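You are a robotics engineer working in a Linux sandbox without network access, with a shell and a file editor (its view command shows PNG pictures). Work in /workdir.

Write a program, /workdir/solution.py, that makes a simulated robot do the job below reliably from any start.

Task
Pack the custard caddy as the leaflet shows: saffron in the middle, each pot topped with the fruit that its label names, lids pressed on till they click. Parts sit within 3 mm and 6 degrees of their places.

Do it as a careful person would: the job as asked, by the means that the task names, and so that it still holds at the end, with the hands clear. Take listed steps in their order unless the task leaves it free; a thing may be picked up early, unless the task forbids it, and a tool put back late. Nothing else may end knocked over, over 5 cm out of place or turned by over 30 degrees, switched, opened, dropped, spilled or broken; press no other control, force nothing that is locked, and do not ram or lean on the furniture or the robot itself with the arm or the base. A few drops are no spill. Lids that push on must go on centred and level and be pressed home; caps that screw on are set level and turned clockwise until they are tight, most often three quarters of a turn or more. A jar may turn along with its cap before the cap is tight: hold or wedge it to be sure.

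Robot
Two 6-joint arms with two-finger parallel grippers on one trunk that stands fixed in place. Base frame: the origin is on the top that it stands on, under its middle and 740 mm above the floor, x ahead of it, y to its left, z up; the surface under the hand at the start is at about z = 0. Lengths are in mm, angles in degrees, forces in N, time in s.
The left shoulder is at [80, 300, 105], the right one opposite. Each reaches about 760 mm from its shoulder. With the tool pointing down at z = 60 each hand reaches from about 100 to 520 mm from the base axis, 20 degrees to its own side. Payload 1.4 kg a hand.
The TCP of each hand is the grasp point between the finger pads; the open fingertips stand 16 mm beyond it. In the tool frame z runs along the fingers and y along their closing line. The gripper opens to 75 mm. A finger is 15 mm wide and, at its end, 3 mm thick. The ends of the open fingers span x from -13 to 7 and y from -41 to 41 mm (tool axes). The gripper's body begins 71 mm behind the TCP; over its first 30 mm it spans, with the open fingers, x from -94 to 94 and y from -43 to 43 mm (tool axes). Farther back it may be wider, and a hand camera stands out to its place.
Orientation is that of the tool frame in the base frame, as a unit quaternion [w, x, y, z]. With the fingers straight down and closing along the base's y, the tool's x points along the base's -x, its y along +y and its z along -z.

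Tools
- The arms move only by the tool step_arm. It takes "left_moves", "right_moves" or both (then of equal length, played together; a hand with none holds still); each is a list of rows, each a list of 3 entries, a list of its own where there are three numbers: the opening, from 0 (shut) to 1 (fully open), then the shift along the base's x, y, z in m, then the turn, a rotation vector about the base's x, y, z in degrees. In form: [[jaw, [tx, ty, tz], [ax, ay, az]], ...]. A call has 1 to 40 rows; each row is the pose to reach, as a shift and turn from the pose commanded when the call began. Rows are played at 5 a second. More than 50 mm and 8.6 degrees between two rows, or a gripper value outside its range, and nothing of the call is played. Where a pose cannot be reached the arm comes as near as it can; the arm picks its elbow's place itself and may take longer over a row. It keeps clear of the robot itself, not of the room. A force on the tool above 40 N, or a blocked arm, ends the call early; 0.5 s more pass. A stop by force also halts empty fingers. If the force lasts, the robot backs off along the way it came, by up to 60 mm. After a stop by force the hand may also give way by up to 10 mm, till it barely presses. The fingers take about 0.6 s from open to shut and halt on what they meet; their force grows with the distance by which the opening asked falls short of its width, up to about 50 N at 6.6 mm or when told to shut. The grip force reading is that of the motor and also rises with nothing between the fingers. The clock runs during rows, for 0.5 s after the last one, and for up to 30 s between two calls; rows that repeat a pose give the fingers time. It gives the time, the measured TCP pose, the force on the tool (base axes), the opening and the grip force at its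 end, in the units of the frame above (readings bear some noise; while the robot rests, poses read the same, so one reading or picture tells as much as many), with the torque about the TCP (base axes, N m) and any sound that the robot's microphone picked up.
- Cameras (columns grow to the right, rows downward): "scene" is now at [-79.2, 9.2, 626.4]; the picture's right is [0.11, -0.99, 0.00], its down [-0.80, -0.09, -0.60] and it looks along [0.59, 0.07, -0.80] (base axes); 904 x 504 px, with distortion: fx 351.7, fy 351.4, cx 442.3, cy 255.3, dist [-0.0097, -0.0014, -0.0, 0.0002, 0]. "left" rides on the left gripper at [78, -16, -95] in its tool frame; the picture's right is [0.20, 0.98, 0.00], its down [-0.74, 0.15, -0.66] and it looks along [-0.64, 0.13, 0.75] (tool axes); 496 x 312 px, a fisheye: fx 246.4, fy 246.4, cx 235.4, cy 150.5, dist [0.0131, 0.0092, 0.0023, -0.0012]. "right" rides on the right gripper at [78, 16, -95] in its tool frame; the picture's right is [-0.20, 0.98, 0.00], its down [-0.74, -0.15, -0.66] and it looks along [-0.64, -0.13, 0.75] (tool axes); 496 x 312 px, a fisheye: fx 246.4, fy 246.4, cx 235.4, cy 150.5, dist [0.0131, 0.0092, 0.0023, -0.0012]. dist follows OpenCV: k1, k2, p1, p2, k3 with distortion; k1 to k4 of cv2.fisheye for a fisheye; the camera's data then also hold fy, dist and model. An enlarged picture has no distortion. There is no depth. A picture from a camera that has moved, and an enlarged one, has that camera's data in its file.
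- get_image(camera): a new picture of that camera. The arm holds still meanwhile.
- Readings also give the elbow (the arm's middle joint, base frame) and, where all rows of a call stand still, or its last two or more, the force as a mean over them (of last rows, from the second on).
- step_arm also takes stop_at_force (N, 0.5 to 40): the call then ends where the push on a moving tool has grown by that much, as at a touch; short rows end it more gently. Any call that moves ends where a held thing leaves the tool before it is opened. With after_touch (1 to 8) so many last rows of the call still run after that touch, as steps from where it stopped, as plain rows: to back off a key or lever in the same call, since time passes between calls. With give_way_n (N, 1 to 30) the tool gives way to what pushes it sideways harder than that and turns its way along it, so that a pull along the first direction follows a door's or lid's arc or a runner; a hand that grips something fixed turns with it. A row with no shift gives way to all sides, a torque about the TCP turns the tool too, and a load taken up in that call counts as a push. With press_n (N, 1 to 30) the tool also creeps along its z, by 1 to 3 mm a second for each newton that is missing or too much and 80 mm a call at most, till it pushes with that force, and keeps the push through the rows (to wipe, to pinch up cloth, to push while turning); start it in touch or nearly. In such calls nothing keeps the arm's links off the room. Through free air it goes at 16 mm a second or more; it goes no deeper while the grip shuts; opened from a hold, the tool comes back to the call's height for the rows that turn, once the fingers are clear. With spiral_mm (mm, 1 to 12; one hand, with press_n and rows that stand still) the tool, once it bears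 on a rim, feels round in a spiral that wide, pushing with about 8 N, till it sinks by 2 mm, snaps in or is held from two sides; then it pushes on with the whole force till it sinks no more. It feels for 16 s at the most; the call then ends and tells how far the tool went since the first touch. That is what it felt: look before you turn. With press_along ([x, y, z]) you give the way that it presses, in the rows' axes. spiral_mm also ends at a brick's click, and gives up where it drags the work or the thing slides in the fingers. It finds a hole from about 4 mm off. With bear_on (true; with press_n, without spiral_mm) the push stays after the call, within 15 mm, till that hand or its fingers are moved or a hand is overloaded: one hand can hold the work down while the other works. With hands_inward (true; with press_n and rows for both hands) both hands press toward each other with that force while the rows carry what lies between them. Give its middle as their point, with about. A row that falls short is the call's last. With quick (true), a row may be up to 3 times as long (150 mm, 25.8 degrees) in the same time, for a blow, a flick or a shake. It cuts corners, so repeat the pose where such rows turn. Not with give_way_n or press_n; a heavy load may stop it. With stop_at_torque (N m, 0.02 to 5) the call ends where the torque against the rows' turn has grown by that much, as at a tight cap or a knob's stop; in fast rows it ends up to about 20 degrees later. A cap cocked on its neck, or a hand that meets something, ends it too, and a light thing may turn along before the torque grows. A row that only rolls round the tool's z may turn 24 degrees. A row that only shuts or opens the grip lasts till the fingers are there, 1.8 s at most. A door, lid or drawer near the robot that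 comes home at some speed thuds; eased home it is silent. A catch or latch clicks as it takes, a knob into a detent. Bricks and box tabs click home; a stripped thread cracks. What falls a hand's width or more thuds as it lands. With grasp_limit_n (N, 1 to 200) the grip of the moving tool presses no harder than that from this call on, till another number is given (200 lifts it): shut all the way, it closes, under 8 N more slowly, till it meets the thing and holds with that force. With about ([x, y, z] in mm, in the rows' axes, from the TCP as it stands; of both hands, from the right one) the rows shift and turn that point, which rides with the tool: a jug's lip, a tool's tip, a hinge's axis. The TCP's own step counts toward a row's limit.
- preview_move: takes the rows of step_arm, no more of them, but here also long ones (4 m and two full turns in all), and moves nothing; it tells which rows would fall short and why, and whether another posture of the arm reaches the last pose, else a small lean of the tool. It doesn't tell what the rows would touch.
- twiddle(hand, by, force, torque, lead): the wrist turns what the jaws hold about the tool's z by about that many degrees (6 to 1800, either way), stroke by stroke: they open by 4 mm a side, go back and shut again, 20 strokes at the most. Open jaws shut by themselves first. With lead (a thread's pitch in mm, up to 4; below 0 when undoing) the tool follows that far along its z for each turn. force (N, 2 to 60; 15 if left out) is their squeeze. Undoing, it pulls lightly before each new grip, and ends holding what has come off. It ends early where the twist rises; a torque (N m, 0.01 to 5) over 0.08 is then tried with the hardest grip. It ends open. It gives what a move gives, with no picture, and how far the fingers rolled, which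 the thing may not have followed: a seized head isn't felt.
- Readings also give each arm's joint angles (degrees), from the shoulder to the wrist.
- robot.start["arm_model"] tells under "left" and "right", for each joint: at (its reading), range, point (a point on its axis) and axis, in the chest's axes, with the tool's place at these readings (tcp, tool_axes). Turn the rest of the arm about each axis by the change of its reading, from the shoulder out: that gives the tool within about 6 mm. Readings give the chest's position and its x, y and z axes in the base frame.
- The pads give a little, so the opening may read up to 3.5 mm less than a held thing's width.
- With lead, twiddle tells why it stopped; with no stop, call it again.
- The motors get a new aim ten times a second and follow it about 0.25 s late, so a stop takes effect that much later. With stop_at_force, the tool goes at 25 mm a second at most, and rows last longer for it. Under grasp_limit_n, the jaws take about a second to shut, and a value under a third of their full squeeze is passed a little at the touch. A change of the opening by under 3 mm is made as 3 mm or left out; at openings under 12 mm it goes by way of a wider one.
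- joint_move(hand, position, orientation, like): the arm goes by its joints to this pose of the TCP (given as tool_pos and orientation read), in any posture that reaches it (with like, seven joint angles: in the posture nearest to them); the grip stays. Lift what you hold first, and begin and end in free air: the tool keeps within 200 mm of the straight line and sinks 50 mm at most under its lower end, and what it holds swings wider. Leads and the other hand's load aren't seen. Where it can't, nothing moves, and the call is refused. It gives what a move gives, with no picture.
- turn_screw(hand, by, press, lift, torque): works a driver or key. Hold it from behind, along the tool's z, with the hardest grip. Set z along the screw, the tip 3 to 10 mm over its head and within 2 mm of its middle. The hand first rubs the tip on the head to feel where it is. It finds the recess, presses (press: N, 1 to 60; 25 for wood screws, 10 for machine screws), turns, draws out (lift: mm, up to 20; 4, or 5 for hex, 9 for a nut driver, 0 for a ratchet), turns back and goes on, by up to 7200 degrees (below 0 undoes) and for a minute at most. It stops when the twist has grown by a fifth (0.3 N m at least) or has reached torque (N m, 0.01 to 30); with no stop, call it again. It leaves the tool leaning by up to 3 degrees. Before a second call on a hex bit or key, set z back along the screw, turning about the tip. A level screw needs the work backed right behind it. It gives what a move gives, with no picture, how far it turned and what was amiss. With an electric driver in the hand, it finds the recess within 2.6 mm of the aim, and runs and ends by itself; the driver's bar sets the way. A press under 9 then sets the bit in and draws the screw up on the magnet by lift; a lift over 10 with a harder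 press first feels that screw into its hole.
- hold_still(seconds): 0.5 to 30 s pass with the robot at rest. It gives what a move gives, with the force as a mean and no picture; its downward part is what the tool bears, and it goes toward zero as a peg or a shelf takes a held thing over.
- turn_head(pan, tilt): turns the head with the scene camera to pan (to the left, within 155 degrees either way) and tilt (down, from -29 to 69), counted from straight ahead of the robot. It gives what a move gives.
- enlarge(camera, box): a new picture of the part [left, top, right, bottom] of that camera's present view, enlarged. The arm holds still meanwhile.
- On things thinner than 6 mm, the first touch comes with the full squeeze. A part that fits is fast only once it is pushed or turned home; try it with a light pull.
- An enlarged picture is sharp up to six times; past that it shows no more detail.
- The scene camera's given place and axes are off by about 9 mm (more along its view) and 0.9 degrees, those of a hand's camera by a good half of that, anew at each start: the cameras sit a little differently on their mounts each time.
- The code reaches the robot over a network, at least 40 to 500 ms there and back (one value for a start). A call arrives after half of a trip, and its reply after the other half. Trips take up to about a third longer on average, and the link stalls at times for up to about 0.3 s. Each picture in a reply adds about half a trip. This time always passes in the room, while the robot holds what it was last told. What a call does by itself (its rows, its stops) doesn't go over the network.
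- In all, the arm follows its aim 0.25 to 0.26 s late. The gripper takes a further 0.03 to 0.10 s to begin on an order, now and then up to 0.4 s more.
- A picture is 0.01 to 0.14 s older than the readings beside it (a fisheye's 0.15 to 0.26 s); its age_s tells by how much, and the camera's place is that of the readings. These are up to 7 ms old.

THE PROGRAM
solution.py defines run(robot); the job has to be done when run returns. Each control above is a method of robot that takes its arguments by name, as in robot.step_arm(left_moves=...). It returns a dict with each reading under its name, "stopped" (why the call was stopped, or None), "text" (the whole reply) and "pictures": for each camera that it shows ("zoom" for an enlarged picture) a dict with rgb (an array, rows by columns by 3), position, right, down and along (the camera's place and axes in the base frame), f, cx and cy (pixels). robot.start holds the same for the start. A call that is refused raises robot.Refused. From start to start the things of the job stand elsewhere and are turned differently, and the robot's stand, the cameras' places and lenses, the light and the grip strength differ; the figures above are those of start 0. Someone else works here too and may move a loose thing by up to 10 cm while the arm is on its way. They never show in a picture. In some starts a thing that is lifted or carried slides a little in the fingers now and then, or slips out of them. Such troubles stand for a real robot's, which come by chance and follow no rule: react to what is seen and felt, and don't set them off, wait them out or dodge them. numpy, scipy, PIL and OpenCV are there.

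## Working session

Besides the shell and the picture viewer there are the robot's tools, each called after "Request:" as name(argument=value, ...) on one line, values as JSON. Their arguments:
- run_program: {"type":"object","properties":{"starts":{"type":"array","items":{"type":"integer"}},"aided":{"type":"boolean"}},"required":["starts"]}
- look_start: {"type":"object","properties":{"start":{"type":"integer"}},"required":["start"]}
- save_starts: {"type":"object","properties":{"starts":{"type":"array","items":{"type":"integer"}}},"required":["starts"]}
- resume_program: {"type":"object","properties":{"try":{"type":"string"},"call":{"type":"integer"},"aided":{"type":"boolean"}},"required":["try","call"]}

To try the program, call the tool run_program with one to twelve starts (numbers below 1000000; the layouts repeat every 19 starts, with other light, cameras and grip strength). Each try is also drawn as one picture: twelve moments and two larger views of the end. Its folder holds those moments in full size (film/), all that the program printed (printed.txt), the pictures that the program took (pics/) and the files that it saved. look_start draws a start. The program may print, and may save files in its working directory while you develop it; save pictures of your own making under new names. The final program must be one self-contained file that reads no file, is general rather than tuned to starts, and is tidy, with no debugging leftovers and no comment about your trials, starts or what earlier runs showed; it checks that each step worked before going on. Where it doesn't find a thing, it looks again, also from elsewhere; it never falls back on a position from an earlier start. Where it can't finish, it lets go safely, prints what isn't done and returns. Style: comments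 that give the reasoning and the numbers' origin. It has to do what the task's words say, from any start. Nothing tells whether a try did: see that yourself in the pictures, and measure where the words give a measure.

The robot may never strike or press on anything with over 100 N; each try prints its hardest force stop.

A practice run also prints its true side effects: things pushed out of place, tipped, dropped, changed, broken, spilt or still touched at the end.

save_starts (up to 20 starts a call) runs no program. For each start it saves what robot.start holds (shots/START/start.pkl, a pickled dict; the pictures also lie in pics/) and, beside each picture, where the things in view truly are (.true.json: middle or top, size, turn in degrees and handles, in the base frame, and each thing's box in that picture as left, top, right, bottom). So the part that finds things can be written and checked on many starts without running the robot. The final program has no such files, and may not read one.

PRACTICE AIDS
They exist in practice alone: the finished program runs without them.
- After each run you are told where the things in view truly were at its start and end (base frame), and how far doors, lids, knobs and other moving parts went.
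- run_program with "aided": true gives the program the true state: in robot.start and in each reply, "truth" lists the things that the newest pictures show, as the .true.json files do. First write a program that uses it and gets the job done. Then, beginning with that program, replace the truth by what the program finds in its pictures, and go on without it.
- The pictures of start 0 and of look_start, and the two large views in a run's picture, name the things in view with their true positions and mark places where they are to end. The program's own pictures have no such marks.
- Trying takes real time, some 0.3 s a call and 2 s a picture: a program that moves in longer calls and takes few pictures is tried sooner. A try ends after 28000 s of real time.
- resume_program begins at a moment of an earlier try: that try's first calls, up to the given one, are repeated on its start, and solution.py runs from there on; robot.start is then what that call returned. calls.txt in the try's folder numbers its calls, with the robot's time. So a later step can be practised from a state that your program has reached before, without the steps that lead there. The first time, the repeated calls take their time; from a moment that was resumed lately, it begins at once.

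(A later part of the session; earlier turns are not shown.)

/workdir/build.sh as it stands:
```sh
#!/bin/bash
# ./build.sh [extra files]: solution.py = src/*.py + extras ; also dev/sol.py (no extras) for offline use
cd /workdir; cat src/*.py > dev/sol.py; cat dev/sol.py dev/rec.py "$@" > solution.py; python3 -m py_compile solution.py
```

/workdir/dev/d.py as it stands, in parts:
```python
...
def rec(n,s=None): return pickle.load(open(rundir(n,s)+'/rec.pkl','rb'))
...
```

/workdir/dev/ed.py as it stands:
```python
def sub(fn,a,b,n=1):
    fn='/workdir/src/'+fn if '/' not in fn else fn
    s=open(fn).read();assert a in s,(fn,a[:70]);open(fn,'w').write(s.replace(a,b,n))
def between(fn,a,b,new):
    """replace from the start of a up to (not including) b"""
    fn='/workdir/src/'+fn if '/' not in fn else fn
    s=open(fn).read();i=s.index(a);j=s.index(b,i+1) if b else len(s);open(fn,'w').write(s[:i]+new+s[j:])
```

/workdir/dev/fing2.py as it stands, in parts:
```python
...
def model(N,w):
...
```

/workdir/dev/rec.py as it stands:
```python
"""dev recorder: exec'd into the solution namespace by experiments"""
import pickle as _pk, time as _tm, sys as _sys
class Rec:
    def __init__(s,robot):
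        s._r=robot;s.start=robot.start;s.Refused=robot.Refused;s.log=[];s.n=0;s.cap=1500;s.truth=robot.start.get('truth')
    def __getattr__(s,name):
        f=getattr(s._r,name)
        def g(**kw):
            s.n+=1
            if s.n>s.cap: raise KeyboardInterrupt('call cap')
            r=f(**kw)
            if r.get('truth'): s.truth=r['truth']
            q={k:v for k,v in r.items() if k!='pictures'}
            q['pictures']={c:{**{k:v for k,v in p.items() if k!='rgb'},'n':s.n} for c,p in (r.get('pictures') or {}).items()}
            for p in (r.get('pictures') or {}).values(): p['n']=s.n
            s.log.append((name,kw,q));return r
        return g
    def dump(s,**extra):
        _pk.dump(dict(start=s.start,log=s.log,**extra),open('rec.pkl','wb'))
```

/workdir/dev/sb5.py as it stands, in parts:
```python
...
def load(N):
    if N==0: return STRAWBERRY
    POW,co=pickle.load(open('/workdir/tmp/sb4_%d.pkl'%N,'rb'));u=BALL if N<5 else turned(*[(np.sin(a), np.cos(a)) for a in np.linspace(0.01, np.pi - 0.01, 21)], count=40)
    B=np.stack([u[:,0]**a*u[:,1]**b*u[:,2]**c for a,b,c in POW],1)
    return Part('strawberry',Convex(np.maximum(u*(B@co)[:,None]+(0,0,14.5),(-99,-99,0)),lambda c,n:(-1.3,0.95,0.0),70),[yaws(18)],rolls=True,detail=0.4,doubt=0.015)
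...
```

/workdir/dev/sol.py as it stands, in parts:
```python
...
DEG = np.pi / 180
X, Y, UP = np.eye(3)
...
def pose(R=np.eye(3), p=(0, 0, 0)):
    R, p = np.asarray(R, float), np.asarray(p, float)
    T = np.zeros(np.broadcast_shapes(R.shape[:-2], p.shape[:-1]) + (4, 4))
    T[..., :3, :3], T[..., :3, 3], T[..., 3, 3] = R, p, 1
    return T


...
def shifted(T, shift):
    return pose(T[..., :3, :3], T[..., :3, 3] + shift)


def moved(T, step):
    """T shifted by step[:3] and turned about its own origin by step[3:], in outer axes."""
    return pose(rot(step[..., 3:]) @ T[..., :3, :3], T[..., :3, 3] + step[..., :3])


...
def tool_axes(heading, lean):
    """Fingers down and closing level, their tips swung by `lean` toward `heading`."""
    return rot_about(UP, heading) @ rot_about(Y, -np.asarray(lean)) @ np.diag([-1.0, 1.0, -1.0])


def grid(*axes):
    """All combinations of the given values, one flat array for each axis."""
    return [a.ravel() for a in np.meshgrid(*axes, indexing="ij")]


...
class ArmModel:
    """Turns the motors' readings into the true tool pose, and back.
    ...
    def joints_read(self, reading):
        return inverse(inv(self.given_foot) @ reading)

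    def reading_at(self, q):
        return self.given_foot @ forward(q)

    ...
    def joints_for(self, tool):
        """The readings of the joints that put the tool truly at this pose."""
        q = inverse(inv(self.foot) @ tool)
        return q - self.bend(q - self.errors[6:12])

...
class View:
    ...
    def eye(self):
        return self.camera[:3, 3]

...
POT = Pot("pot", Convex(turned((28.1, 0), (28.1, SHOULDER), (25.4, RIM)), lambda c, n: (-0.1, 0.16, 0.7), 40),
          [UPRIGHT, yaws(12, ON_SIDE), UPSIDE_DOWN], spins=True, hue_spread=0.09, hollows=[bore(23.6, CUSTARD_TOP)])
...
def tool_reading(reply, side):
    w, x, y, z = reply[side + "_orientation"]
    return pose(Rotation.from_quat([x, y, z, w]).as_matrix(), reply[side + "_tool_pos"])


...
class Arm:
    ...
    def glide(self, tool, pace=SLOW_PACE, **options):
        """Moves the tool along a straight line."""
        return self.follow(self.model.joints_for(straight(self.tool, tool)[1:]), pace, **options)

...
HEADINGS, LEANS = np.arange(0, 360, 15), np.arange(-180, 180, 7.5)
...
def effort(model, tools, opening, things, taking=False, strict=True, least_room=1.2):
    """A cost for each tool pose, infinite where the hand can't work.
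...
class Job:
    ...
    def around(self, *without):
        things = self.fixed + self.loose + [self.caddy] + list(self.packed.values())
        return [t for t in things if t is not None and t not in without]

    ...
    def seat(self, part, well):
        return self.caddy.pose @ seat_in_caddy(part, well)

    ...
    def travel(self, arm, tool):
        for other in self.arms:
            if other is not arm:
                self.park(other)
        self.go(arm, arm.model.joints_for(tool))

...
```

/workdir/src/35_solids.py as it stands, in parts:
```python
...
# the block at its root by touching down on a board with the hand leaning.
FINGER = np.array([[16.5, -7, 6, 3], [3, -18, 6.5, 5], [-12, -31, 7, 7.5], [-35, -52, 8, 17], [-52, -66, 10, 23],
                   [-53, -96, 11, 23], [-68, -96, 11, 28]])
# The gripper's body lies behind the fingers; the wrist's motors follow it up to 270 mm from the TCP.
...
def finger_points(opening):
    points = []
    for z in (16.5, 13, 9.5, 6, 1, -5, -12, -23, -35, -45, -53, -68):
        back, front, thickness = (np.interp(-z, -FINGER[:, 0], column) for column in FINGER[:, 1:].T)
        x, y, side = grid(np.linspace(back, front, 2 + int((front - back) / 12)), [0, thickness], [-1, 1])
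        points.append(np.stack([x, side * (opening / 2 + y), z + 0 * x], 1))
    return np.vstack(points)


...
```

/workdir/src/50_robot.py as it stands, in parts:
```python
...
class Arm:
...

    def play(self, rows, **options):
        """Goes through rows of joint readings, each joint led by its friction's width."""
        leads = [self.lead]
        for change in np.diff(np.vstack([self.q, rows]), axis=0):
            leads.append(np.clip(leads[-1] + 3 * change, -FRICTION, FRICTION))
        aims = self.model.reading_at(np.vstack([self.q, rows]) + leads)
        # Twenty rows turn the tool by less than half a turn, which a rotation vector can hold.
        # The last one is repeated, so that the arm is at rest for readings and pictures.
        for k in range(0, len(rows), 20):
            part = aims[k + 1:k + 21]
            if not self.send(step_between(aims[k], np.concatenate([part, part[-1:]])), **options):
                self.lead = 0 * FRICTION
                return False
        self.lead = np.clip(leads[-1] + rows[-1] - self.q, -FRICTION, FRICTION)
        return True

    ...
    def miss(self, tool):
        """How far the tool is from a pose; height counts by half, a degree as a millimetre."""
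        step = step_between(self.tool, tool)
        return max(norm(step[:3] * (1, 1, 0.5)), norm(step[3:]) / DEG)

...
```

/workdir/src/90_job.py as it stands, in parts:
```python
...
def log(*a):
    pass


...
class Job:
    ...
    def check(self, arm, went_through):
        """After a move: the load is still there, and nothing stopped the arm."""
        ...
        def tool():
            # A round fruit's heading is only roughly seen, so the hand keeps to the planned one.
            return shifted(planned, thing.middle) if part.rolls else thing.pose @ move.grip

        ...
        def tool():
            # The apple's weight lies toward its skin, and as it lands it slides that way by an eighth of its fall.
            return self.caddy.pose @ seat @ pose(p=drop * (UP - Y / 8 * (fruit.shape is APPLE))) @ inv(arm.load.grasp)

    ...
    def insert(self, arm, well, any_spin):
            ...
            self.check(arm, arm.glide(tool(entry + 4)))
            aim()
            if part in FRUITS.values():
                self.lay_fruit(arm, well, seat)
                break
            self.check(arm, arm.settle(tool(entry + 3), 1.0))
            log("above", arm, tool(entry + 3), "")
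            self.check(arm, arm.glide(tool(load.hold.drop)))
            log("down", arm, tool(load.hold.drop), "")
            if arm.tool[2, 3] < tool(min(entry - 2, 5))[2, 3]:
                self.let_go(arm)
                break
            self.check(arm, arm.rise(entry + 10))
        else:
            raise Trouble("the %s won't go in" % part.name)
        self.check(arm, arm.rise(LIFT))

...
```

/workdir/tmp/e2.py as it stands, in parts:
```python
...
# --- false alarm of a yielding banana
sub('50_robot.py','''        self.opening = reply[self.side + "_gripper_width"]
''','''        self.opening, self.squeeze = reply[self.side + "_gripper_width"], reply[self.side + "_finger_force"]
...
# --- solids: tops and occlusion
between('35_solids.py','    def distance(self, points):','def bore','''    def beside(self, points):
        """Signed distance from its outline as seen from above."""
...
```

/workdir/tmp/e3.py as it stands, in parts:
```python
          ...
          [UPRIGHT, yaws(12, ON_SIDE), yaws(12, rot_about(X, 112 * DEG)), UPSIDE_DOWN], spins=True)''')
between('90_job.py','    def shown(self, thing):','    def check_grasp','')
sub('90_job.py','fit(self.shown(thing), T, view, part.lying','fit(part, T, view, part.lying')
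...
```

```bash
cd /workdir/dev && cat > _e.py <<'EOF'
from ed import *
sub('35_solids.py','''[-52, -66, 10, 23],
                   [-53, -96, 11, 23]''','''[-50, -64, 10, 22],
                   [-51, -96, 11, 23]''')
sub('35_solids.py',"-35, -45, -53, -68):","-35, -44, -51, -68):")
sub('90_job.py','''            log("down", arm, tool(load.hold.drop), "")
            if arm.tool[2, 3] < tool(min(entry - 2, 5))[2, 3]:
''','''            log("down", arm, tool(load.hold.drop), "")
            low_enough = tool(min(entry - 2, 5))[2, 3]
            if arm.tool[2, 3] > low_enough and not arm.strained:
                # Far out, the joints' friction may swallow the last millimetres.
                self.check(arm, arm.glide(tool(load.hold.drop)))
                log("down", arm, tool(load.hold.drop), "again")
            if arm.tool[2, 3] < low_enough:
''')
EOF
python _e.py; rm _e.py; cd ..; ./build.sh dev/trace.py; cp -r src tmp/src_bak12; cd dev; cat > st2.py <<'EOF'
from rp import *
import glob,collections
C=collections.Counter()
for n in (39,61,62):
  for d in sorted(glob.glob('/workdir/runs/%03d_start*'%n)):
    s=int(d.split('start')[1]);r=rec(n,s);run=0
    for k,(name,kw,q) in enumerate(r['log'],1):
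        if name=='step_arm' and len(kw.get('left_moves') or kw.get('right_moves'))==3: run+=1
        else:
            if run: C[run]+=1
            if run>=7: print(n,s,k,run,end='; ')
            run=0
print(sorted(C.items()))
EOF
python st2.py
```

```text
39 238 130 7; 39 239 359 7; 39 240 141 9; 39 240 379 9; 39 241 303 7; 39 242 441 9; 39 243 88 9; 39 245 198 8; 39 246 212 9; 39 246 324 10; 39 246 334 9; 39 246 347 9; 39 247 138 9; 39 247 464 7; 61 252 110 8; 61 257 370 7; 61 259 382 9; 61 260 324 7; 62 263 143 7; 62 263 237 9; 62 263 330 9; 62 265 253 8; 62 265 321 8; 62 272 89 9; 62 272 193 9; 62 291 520 8; [(1, 771), (2, 273), (3, 105), (4, 44), (5, 37), (6, 19), (7, 7), (8, 5), (9, 13), (10, 1)]
```

```bash
cd /workdir/dev && cat > st3.py <<'EOF'
from rp import *
def seq(n,s,k,m):
    r=rec(n,s);print('==',n,s,k)
    prev=None
    for i in range(k-m-3,k):
        name,kw,q=r['log'][i-1]
        if name!='step_arm': continue
        side='left' if 'left_moves' in kw else 'right';M=ArmModel(side,np.eye(4));qq=M.joints_read(tool_reading(q,side));row=kw[side+'_moves'][-1]
        if prev is not None:
            cmd=M.joints_read(moved(M.reading_at(prev),np.r_[np.array(row[1])*1000,np.array(row[2])*DEG]))-prev
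            print(i,len(kw[side+'_moves']),'cmd',(cmd/DEG).round(2),'got',((qq-prev)/DEG).round(2),q[side+'_tool_pos'],'elbow %.0f'%(qq[2]/DEG))
        prev=qq
np.set_printoptions(precision=2,linewidth=200,suppress=True,floatmode='fixed',sign=' ')
for a in [(62,272,89,9),(62,263,237,9),(61,259,382,9),(39,243,88,9),(39,240,379,9)]: seq(*a)
EOF
python st3.py
```

```text
== 62 272 89
80 3 cmd [ 0.19 -1.01  1.93 -0.93 -0.59  0.08] got [ 0.29 -0.40  2.23 -0.97 -0.58 -0.09] [360.8, 81.0, 67.4] elbow -49
81 3 cmd [-0.24 -0.53 -0.76  0.54  0.16  0.16] got [-0.20 -0.79 -0.65  0.41 -0.06  0.11] [362.8, 80.6, 76.7] elbow -50
82 3 cmd [ 0.24  0.82  0.77 -0.55  0.24  0.06] got [ 0.24  0.80 -0.00 -0.02  0.02  0.04] [360.9, 81.7, 70.2] elbow -50
83 3 cmd [-0.24 -0.80  0.26 -0.19  0.08  0.02] got [-0.12 -0.22  0.08 -0.28 -0.00  0.31] [362.2, 82.1, 71.7] elbow -49
84 3 cmd [-0.04 -0.30  0.21  0.36  0.08 -0.29] got [-0.10 -0.84  1.60 -0.36  0.25 -0.03] [360.1, 79.3, 71.4] elbow -48
85 3 cmd [ 0.24  0.79 -1.39  0.44 -0.40 -0.26] got [ 0.21  0.37 -2.02  0.79 -0.34 -0.49] [361.8, 82.1, 77.3] elbow -50
86 3 cmd [-0.24  0.15  0.84 -0.58  0.40  0.24] got [-0.10 -0.03  1.43 -0.94  0.14  0.07] [361.6, 81.2, 71.3] elbow -48
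87 3 cmd [-0.05  0.20 -0.82  0.60  0.03  0.16] got [-0.18  0.36 -1.06  0.48  0.17 -0.05] [363.3, 81.6, 73.1] elbow -50
88 3 cmd [ 0.22  0.27  1.05 -0.66 -0.20 -0.30] got [ 0.31  0.58  0.08  0.07 -0.15  0.09] [360.9, 82.3, 68.0] elbow -49
== 62 263 237
228 3 cmd [ 0.24  0.83 -0.40 -0.22 -0.18  0.30] got [ 0.18  0.30 -0.10 -0.44 -0.06  0.03] [363.9, -59.7, 80.4] elbow 2
229 3 cmd [-0.24  0.09  0.00  0.56  0.04  0.27] got [-0.12  0.34 -0.31  0.28  0.25  0.21] [363.9, -59.6, 79.6] elbow 1
230 3 cmd [ 0.17 -0.80  0.58  0.06 -0.26  0.06] got [-0.06 -0.27  0.58  0.07 -0.19  0.05] [362.1, -62.1, 78.5] elbow 2
231 3 cmd [ 0.10  0.11 -0.80 -0.04 -0.05  0.01] got [ 0.04 -0.02 -0.69  0.34  0.07  0.01] [363.3, -60.6, 81.8] elbow 1
232 3 cmd [ 0.06  0.19  0.80 -0.52 -0.13 -0.02] got [ 0.19  0.03  0.67 -0.81 -0.29  0.15] [363.1, -60.1, 78.7] elbow 2
233 3 cmd [-0.24  0.06 -0.80  0.56  0.40 -0.22] got [-0.23  0.17 -0.79  0.49  0.25 -0.03] [364.9, -59.8, 81.2] elbow 1
234 3 cmd [ 0.24 -0.36  0.80 -0.12 -0.33 -0.13] got [ 0.11 -0.10  0.76 -0.17 -0.16 -0.21] [362.6, -61.4, 78.2] elbow 2
235 3 cmd [-0.01 -0.06 -0.79  0.14  0.30  0.24] got [ 0.04 -0.14 -0.61  0.51  0.10 -0.09] [363.0, -60.5, 81.8] elbow 1
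236 3 cmd [-0.16  0.31  0.79 -0.56 -0.08  0.17] got [ 0.07 -0.01  0.54 -0.55 -0.07  0.38] [362.4, -60.3, 79.5] elbow 2
== 61 259 382
373 3 cmd [ 0.14 -0.39  0.42 -0.36 -0.20 -0.12] got [ 0.01  0.07 -0.30  0.24  0.03 -0.09] [395.0, 141.0, 96.9] elbow -37
374 3 cmd [ 0.10 -0.48  0.48 -0.63 -0.18 -0.00] got [ 0.26 -0.58  0.48 -0.82 -0.64 -0.08] [395.5, 142.7, 100.8] elbow -36
375 3 cmd [-0.24  0.45 -0.01  0.56  0.46  0.24] got [-0.10 -0.23  0.36  0.20  0.18  0.01] [394.6, 140.9, 100.4] elbow -36
376 3 cmd [-0.07  0.36 -0.79  0.00  0.27  0.07] got [-0.17  0.07 -0.69  0.03  0.40  0.13] [396.3, 142.4, 104.0] elbow -37
377 3 cmd [ 0.24  0.26  0.82 -0.08 -0.40 -0.24] got [ 0.24  0.38  0.53 -0.09 -0.35 -0.00] [394.4, 142.0, 97.3] elbow -36
378 3 cmd [-0.24 -0.40 -0.83  0.09  0.40 -0.06] got [-0.26 -0.09 -0.99  0.54  0.35  0.02] [396.4, 142.1, 103.3] elbow -37
379 3 cmd [ 0.24 -0.08  0.81 -0.57 -0.40 -0.08] got [ 0.31  0.04  1.24 -0.96 -0.46 -0.06] [394.8, 142.7, 97.0] elbow -36
380 3 cmd [-0.24 -0.23 -0.79  0.55  0.40 -0.03] got [-0.22 -0.21 -0.46  0.26  0.43 -0.13] [395.9, 142.6, 101.4] elbow -36
381 3 cmd [ 0.15  0.64  0.02  0.25 -0.39  0.24] got [ 0.05 -0.01 -0.01  0.29 -0.05  0.08] [394.9, 142.0, 101.0] elbow -36
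== 39 243 88
79 3 cmd [ 0.32 -0.48  0.28 -0.30 -0.35  0.04] got [ 0.25 -0.06  0.26 -0.32 -0.31  0.13] [330.1, -8.8, 75.0] elbow -8
80 3 cmd [-0.24 -0.03 -0.75  0.28  0.35 -0.19] got [-0.09 -0.03 -0.54  0.07  0.06 -0.09] [331.0, -10.9, 77.8] elbow -8
81 3 cmd [-0.08  0.11  0.80  0.01  0.15 -0.09] got [-0.17 -0.04  0.90 -0.04  0.44 -0.15] [328.8, -7.6, 74.2] elbow -7
82 3 cmd [ 0.24  0.28 -0.80  0.19 -0.40  0.24] got [ 0.15  0.05 -0.85  0.01 -0.18  0.03] [331.4, -10.4, 77.7] elbow -8
83 3 cmd [-0.24  0.06  0.80  0.08 -0.11  0.03] got [-0.20  0.15  1.03 -0.60  0.10  0.17] [329.3, -9.4, 72.1] elbow -7
84 3 cmd [ 0.24 -0.56 -0.79  0.64 -0.21 -0.24] got [ 0.16 -0.03 -1.12  1.48 -0.24 -0.32] [328.9, -8.0, 76.9] elbow -8
85 3 cmd [-0.11 -0.10  0.79 -0.84  0.12  0.24] got [-0.01 -0.19  0.87 -0.79 -0.04  0.09] [328.4, -7.7, 74.3] elbow -7
86 3 cmd [-0.05  0.32 -0.80 -0.04  0.28  0.08] got [-0.04  0.07 -0.75 -0.02  0.22  0.18] [330.8, -10.5, 77.5] elbow -8
87 3 cmd [ 0.11  0.04  0.77 -0.03 -0.40 -0.23] got [-0.00 -0.12  0.93 -0.37 -0.19 -0.23] [328.7, -8.5, 73.9] elbow -7
== 39 240 379
370 3 cmd [-0.24 -0.91  1.20 -0.76 -0.20 -0.02] got [-0.23 -0.62  0.75 -0.28 -0.07 -0.25] [395.6, 141.3, 97.0] elbow -41
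371 3 cmd [ 0.24 -0.26 -0.78 -0.03  0.15  0.24] got [ 0.19 -0.33 -0.37 -0.38 -0.01 -0.11] [395.9, 144.5, 103.0] elbow -42
372 3 cmd [-0.24  0.39  0.61  0.57  0.09  0.28] got [-0.10 -0.30  0.80  0.31  0.22  0.22] [393.7, 141.4, 100.5] elbow -41
373 3 cmd [ 0.09  0.43 -0.64  0.03 -0.40  0.06] got [ 0.03  0.23 -1.10  0.31 -0.06  0.19] [394.9, 143.4, 104.4] elbow -42
374 3 cmd [-0.04  0.14  0.82 -0.57 -0.08 -0.24] got [-0.03  0.15  1.45 -1.01 -0.11  0.03] [394.9, 142.4, 95.9] elbow -41
375 3 cmd [ 0.09  0.01 -0.99  0.73  0.14 -0.15] got [ 0.04  0.00 -1.60  1.21 -0.01 -0.17] [395.0, 142.9, 103.5] elbow -42
376 3 cmd [-0.07 -0.01  0.83 -0.57  0.18  0.06] got [-0.01  0.09  1.57 -1.17  0.12 -0.04] [394.5, 142.6, 95.2] elbow -41
377 3 cmd [-0.03 -0.34 -0.95  0.69 -0.28  0.18] got [ 0.05  0.01 -1.69  1.37 -0.20  0.10] [394.6, 142.7, 103.0] elbow -42
378 3 cmd [-0.06 -0.37  0.81 -0.69  0.36 -0.20] got [-0.05 -0.37  1.08 -0.88  0.05  0.08] [394.8, 142.5, 101.4] elbow -41
```

```bash
cd /workdir/dev && cat > _e.py <<'EOF'
from ed import *
sub('50_robot.py','''    def play(self, rows, **options):
        """Goes through rows of joint readings, each joint led by its friction's width."""
''','''    def play(self, rows, boost=3.0, **options):
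        """Goes through rows of joint readings, each joint led by `boost` times its move, up to its friction's width."""
''')
sub('50_robot.py',"leads[-1] + 3 * change","leads[-1] + boost * change")
EOF
python _e.py; rm _e.py; cd ..; ls runs/039_start240/state_* | tail -5;  ls runs/062_start272/state_* | head -3; cat > tmp/exp1.py <<'EOF'

def _settle(self,tool,within,mode):
    boost,before=np.full(6,3.0),0
    for k in range(9):
        if self.miss(tool)<within: return k,self.miss(tool)
        error=self.model.joints_for(tool)-self.q
        if mode==1: boost=np.where(error*before<0,boost/3,boost)
        if mode==2: boost=np.full(6,[3,1.5,1,0.5,0.5,0.5,0.5,0.5,0.5][k])
        if mode==3: boost=np.where(error*before<0,boost/3,np.minimum(boost*2,3)) if k else np.full(6,1.5)
        before=error;self.glide(tool,boost=boost)
    return 9,self.miss(tool)
def _experiment(job):
    rng=np.random.default_rng(1);R={m:[] for m in range(4)}
    for arm in job.arms:
      for well in ('apple','banana','strawberry','grape'):
        p=job.seat(POT,well)[:3,3]*[1,1,0]+150*UP
        tools=pose(tool_axes(*grid(HEADINGS*DEG,np.arange(-30,46,7.5)*DEG)),p);cost=effort(arm.model,tools,30,job.around(),strict=True)
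        if cost.min()==np.inf: continue
        T=tools[np.argmin(cost)];job.travel(arm,T)
        for i in range(8):
            for m in rng.permutation(4):
                arm.glide(shifted(T,(20*UP+rng.normal(size=3)*[5,5,0])));arm.glide(T);R[m].append(_settle(arm,shifted(T,rng.normal(size=3)*0.8),1.0,m))
    for m in R:
        a=np.array(R[m]);print(m,len(a),'mean its %.2f'%a[:,0].mean(),np.bincount(a[:,0].astype(int),minlength=10),'worst',np.sort(a[:,1])[-4:].round(1))
EOF
echo "_RESUME=('/workdir/runs/039_start240/state_0348.pkl',348)" > tmp/res.py; ls runs/039_start240/state_*
```

```text
runs/039_start240/state_0318.pkl
runs/039_start240/state_0349.pkl
runs/039_start240/state_0392.pkl
runs/039_start240/state_0430.pkl
runs/039_start240/state_0463.pkl
runs/062_start272/state_0059.pkl
runs/062_start272/state_0088.pkl
runs/062_start272/state_0109.pkl
runs/039_start240/state_0061.pkl
runs/039_start240/state_0085.pkl
runs/039_start240/state_0114.pkl
runs/039_start240/state_0145.pkl
runs/039_start240/state_0171.pkl
runs/039_start240/state_0196.pkl
runs/039_start240/state_0215.pkl
runs/039_start240/state_0244.pkl
runs/039_start240/state_0281.pkl
runs/039_start240/state_0318.pkl
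runs/039_start240/state_0349.pkl
runs/039_start240/state_0392.pkl
runs/039_start240/state_0430.pkl
runs/039_start240/state_0463.pkl
```

```bash
cd /workdir && echo "_RESUME=('/workdir/runs/039_start240/state_0061.pkl',61)" > tmp/res.py; ./build.sh dev/trace.py tmp/res.py tmp/exp1.py
```

```text
(no output)
```

Request:
resume_program(try="039_start240", call=61)

```text
start 240: the program ran to its end; ended at 1648 s after 1026 calls; force stops 0; side effects: none; picture: runs/065_start240/film.png
truly, at the start (base frame, mm): custard caddy middle [337.0, 98.0, 15.0], turned -103.0 degrees; saffron tin middle [473.0, 261.0, 30.0], turned -128.0 degrees; custard pot middle [307.0, 522.0, 33.0], turned -45.0 degrees; custard pot middle [318.0, 371.0, 37.0], turned 90.0 degrees; custard pot middle [226.0, 388.0, 32.0], turned -6.0 degrees; custard pot middle [420.0, 390.0, 37.0], turned -13.0 degrees; ripe strawberry middle [210.0, -131.0, 14.0], turned 102.0 degrees; seedless grape middle [367.0, -87.0, 21.0], turned 163.0 degrees; apple piece middle [416.0, -273.0, 21.0], turned 21.0 degrees; banana slice middle [214.0, 320.0, 8.0], turned 124.0 degrees; dome lid middle [340.0, -189.0, 32.0], turned -61.0 degrees; dome lid middle [342.0, -320.0, 29.0], turned 130.0 degrees; dome lid middle [422.0, -170.0, 32.0], turned 93.0 degrees; dome lid middle [509.0, -248.0, 29.0], turned 157.0 degrees; lemon wedge middle [368.0, 283.0, 20.0], turned 175.0 degrees; pot board middle [368.0, 375.0, 5.0], turned -90.0 degrees
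truly, at the end (base frame, mm): custard caddy middle [337.0, 98.0, 15.0], turned -103.0 degrees; saffron tin middle [473.0, 261.0, 30.0], turned -128.0 degrees; custard pot middle [307.0, 522.0, 33.0], turned -45.0 degrees; custard pot middle [318.0, 371.0, 37.0], turned 90.0 degrees; custard pot middle [226.0, 388.0, 32.0], turned -6.0 degrees; custard pot middle [420.0, 390.0, 37.0], turned -13.0 degrees; ripe strawberry middle [210.0, -131.0, 14.0], turned 102.0 degrees; seedless grape middle [367.0, -87.0, 21.0], turned 163.0 degrees; apple piece middle [416.0, -273.0, 21.0], turned 21.0 degrees; banana slice middle [214.0, 320.0, 8.0], turned 124.0 degrees; dome lid middle [340.0, -189.0, 32.0], turned -61.0 degrees; dome lid middle [342.0, -320.0, 29.0], turned 130.0 degrees; dome lid middle [422.0, -170.0, 32.0], turned 93.0 degrees; dome lid middle [509.0, -248.0, 29.0], turned 157.0 degrees; lemon wedge middle [368.0, 283.0, 20.0], turned 175.0 degrees; lid board middle [372.0, -177.0, 5.0], turned -87.0 degrees
0 64 mean its 2.08 [13 16 14 12  1  5  1  0  0  2] worst [1.  1.  1.8 2.3]
1 64 mean its 1.80 [15 14 16 12  4  1  2  0  0  0] worst [0.9 1.  1.  1. ]
2 64 mean its 2.20 [ 7 25  9 11  6  1  2  1  1  1] worst [1. 1. 1. 1.]
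3 64 mean its 1.77 [ 9 29 11  6  6  1  1  0  0  1] worst [1. 1. 1. 1.]
calls 1087 real 547 cpu 5
```

```bash
cd /workdir && echo "_RESUME=('/workdir/runs/062_start272/state_0059.pkl',59)" > tmp/res.py; ./build.sh dev/trace.py tmp/res.py tmp/exp1.py
```

```text
(no output)
```

Request:
resume_program(try="062_start272", call=59)

```text
start 272: the program ran to its end; ended at 1726 s after 1102 calls; force stops 0; side effects: none; picture: runs/066_start272/film.png
truly, at the start (base frame, mm): custard caddy middle [364.0, 85.0, 15.0], turned -84.0 degrees; saffron tin middle [454.0, -62.0, 30.0], turned -4.0 degrees; custard pot middle [289.0, 553.0, 27.0], turned 175.0 degrees; custard pot middle [318.0, 387.0, 37.0], turned -10.0 degrees; custard pot middle [394.0, 554.0, 27.0], turned 20.0 degrees; custard pot middle [422.0, 413.0, 37.0], turned -113.0 degrees; ripe strawberry middle [199.0, -100.0, 14.0], turned -5.0 degrees; seedless grape middle [373.0, 226.0, 11.0], turned -179.0 degrees; apple piece middle [498.0, -217.0, 18.0], turned 18.0 degrees; banana slice middle [231.0, 454.0, 14.0], turned -94.0 degrees; dome lid middle [337.0, -214.0, 32.0], turned -105.0 degrees; dome lid middle [351.0, -362.0, 22.0], turned 58.0 degrees; dome lid middle [418.0, -171.0, 32.0], turned 90.0 degrees; dome lid middle [491.0, -310.0, 27.0], turned -68.0 degrees; lemon wedge middle [368.0, 283.0, 20.0], turned 175.0 degrees; pot board middle [368.0, 375.0, 5.0], turned -90.0 degrees
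truly, at the end (base frame, mm): custard caddy middle [364.0, 85.0, 15.0], turned -84.0 degrees; saffron tin middle [454.0, -62.0, 30.0], turned -4.0 degrees; custard pot middle [289.0, 553.0, 27.0], turned 175.0 degrees; custard pot middle [318.0, 387.0, 37.0], turned -10.0 degrees; custard pot middle [394.0, 554.0, 27.0], turned 20.0 degrees; custard pot middle [422.0, 413.0, 37.0], turned -113.0 degrees; ripe strawberry middle [199.0, -100.0, 14.0], turned -5.0 degrees; seedless grape middle [373.0, 226.0, 11.0], turned -179.0 degrees; apple piece middle [498.0, -217.0, 18.0], turned 18.0 degrees; banana slice middle [231.0, 454.0, 14.0], turned -94.0 degrees; dome lid middle [337.0, -214.0, 32.0], turned -105.0 degrees; dome lid middle [351.0, -362.0, 22.0], turned 58.0 degrees; dome lid middle [418.0, -171.0, 32.0], turned 90.0 degrees; dome lid middle [491.0, -310.0, 27.0], turned -68.0 degrees; lid board middle [368.0, -175.0, 5.0], turned -90.0 degrees; lemon wedge middle [368.0, 283.0, 20.0], turned 175.0 degrees
0 64 mean its 2.50 [ 7 14 18  9  8  2  2  3  1  0] worst [1. 1. 1. 1.]
1 64 mean its 2.16 [ 9 23 15  6  4  2  0  2  0  3] worst [1.  1.  2.4 2.5]
2 64 mean its 2.11 [11 20  9 12  6  2  2  1  1  0] worst [1. 1. 1. 1.]
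3 64 mean its 2.28 [10 18 11 12  6  2  2  1  1  1] worst [1. 1. 1. 1.]
calls 1161 real 550 cpu 5
```

```bash
cd /workdir && cat build.sh build_final.sh && wc -l src/*
```

```text
#!/bin/bash
# ./build.sh [extra files]: solution.py = src/*.py + extras ; also dev/sol.py (no extras) for offline use
cd /workdir; cat src/*.py > dev/sol.py; cat dev/sol.py dev/rec.py "$@" > solution.py; python3 -m py_compile solution.py
#!/bin/bash
# solution.py = src/*.py without the log lines
cd /workdir; cat src/*.py > dev/sol.py
python3 - <<'PY'
import re
s=open('/workdir/dev/sol.py').read()
s=s.replace('def log(*a):\n    pass\n\n\n','')
s=re.sub(r'(?m)^ *log\(.*\n','',s)
open('/workdir/solution.py','w').write(s)
print(len(s.splitlines()),'lines; longest',max(map(len,s.splitlines())))
PY
python3 -m py_compile solution.py
    11 src/00_head.py
    99 src/10_geometry.py
   136 src/20_kinematics.py
   326 src/30_edges.py
    79 src/35_solids.py
   293 src/40_shapes.py
   212 src/50_robot.py
   109 src/60_room.py
   285 src/70_survey.py
   221 src/80_plan.py
   756 src/90_job.py
  2527 total
```

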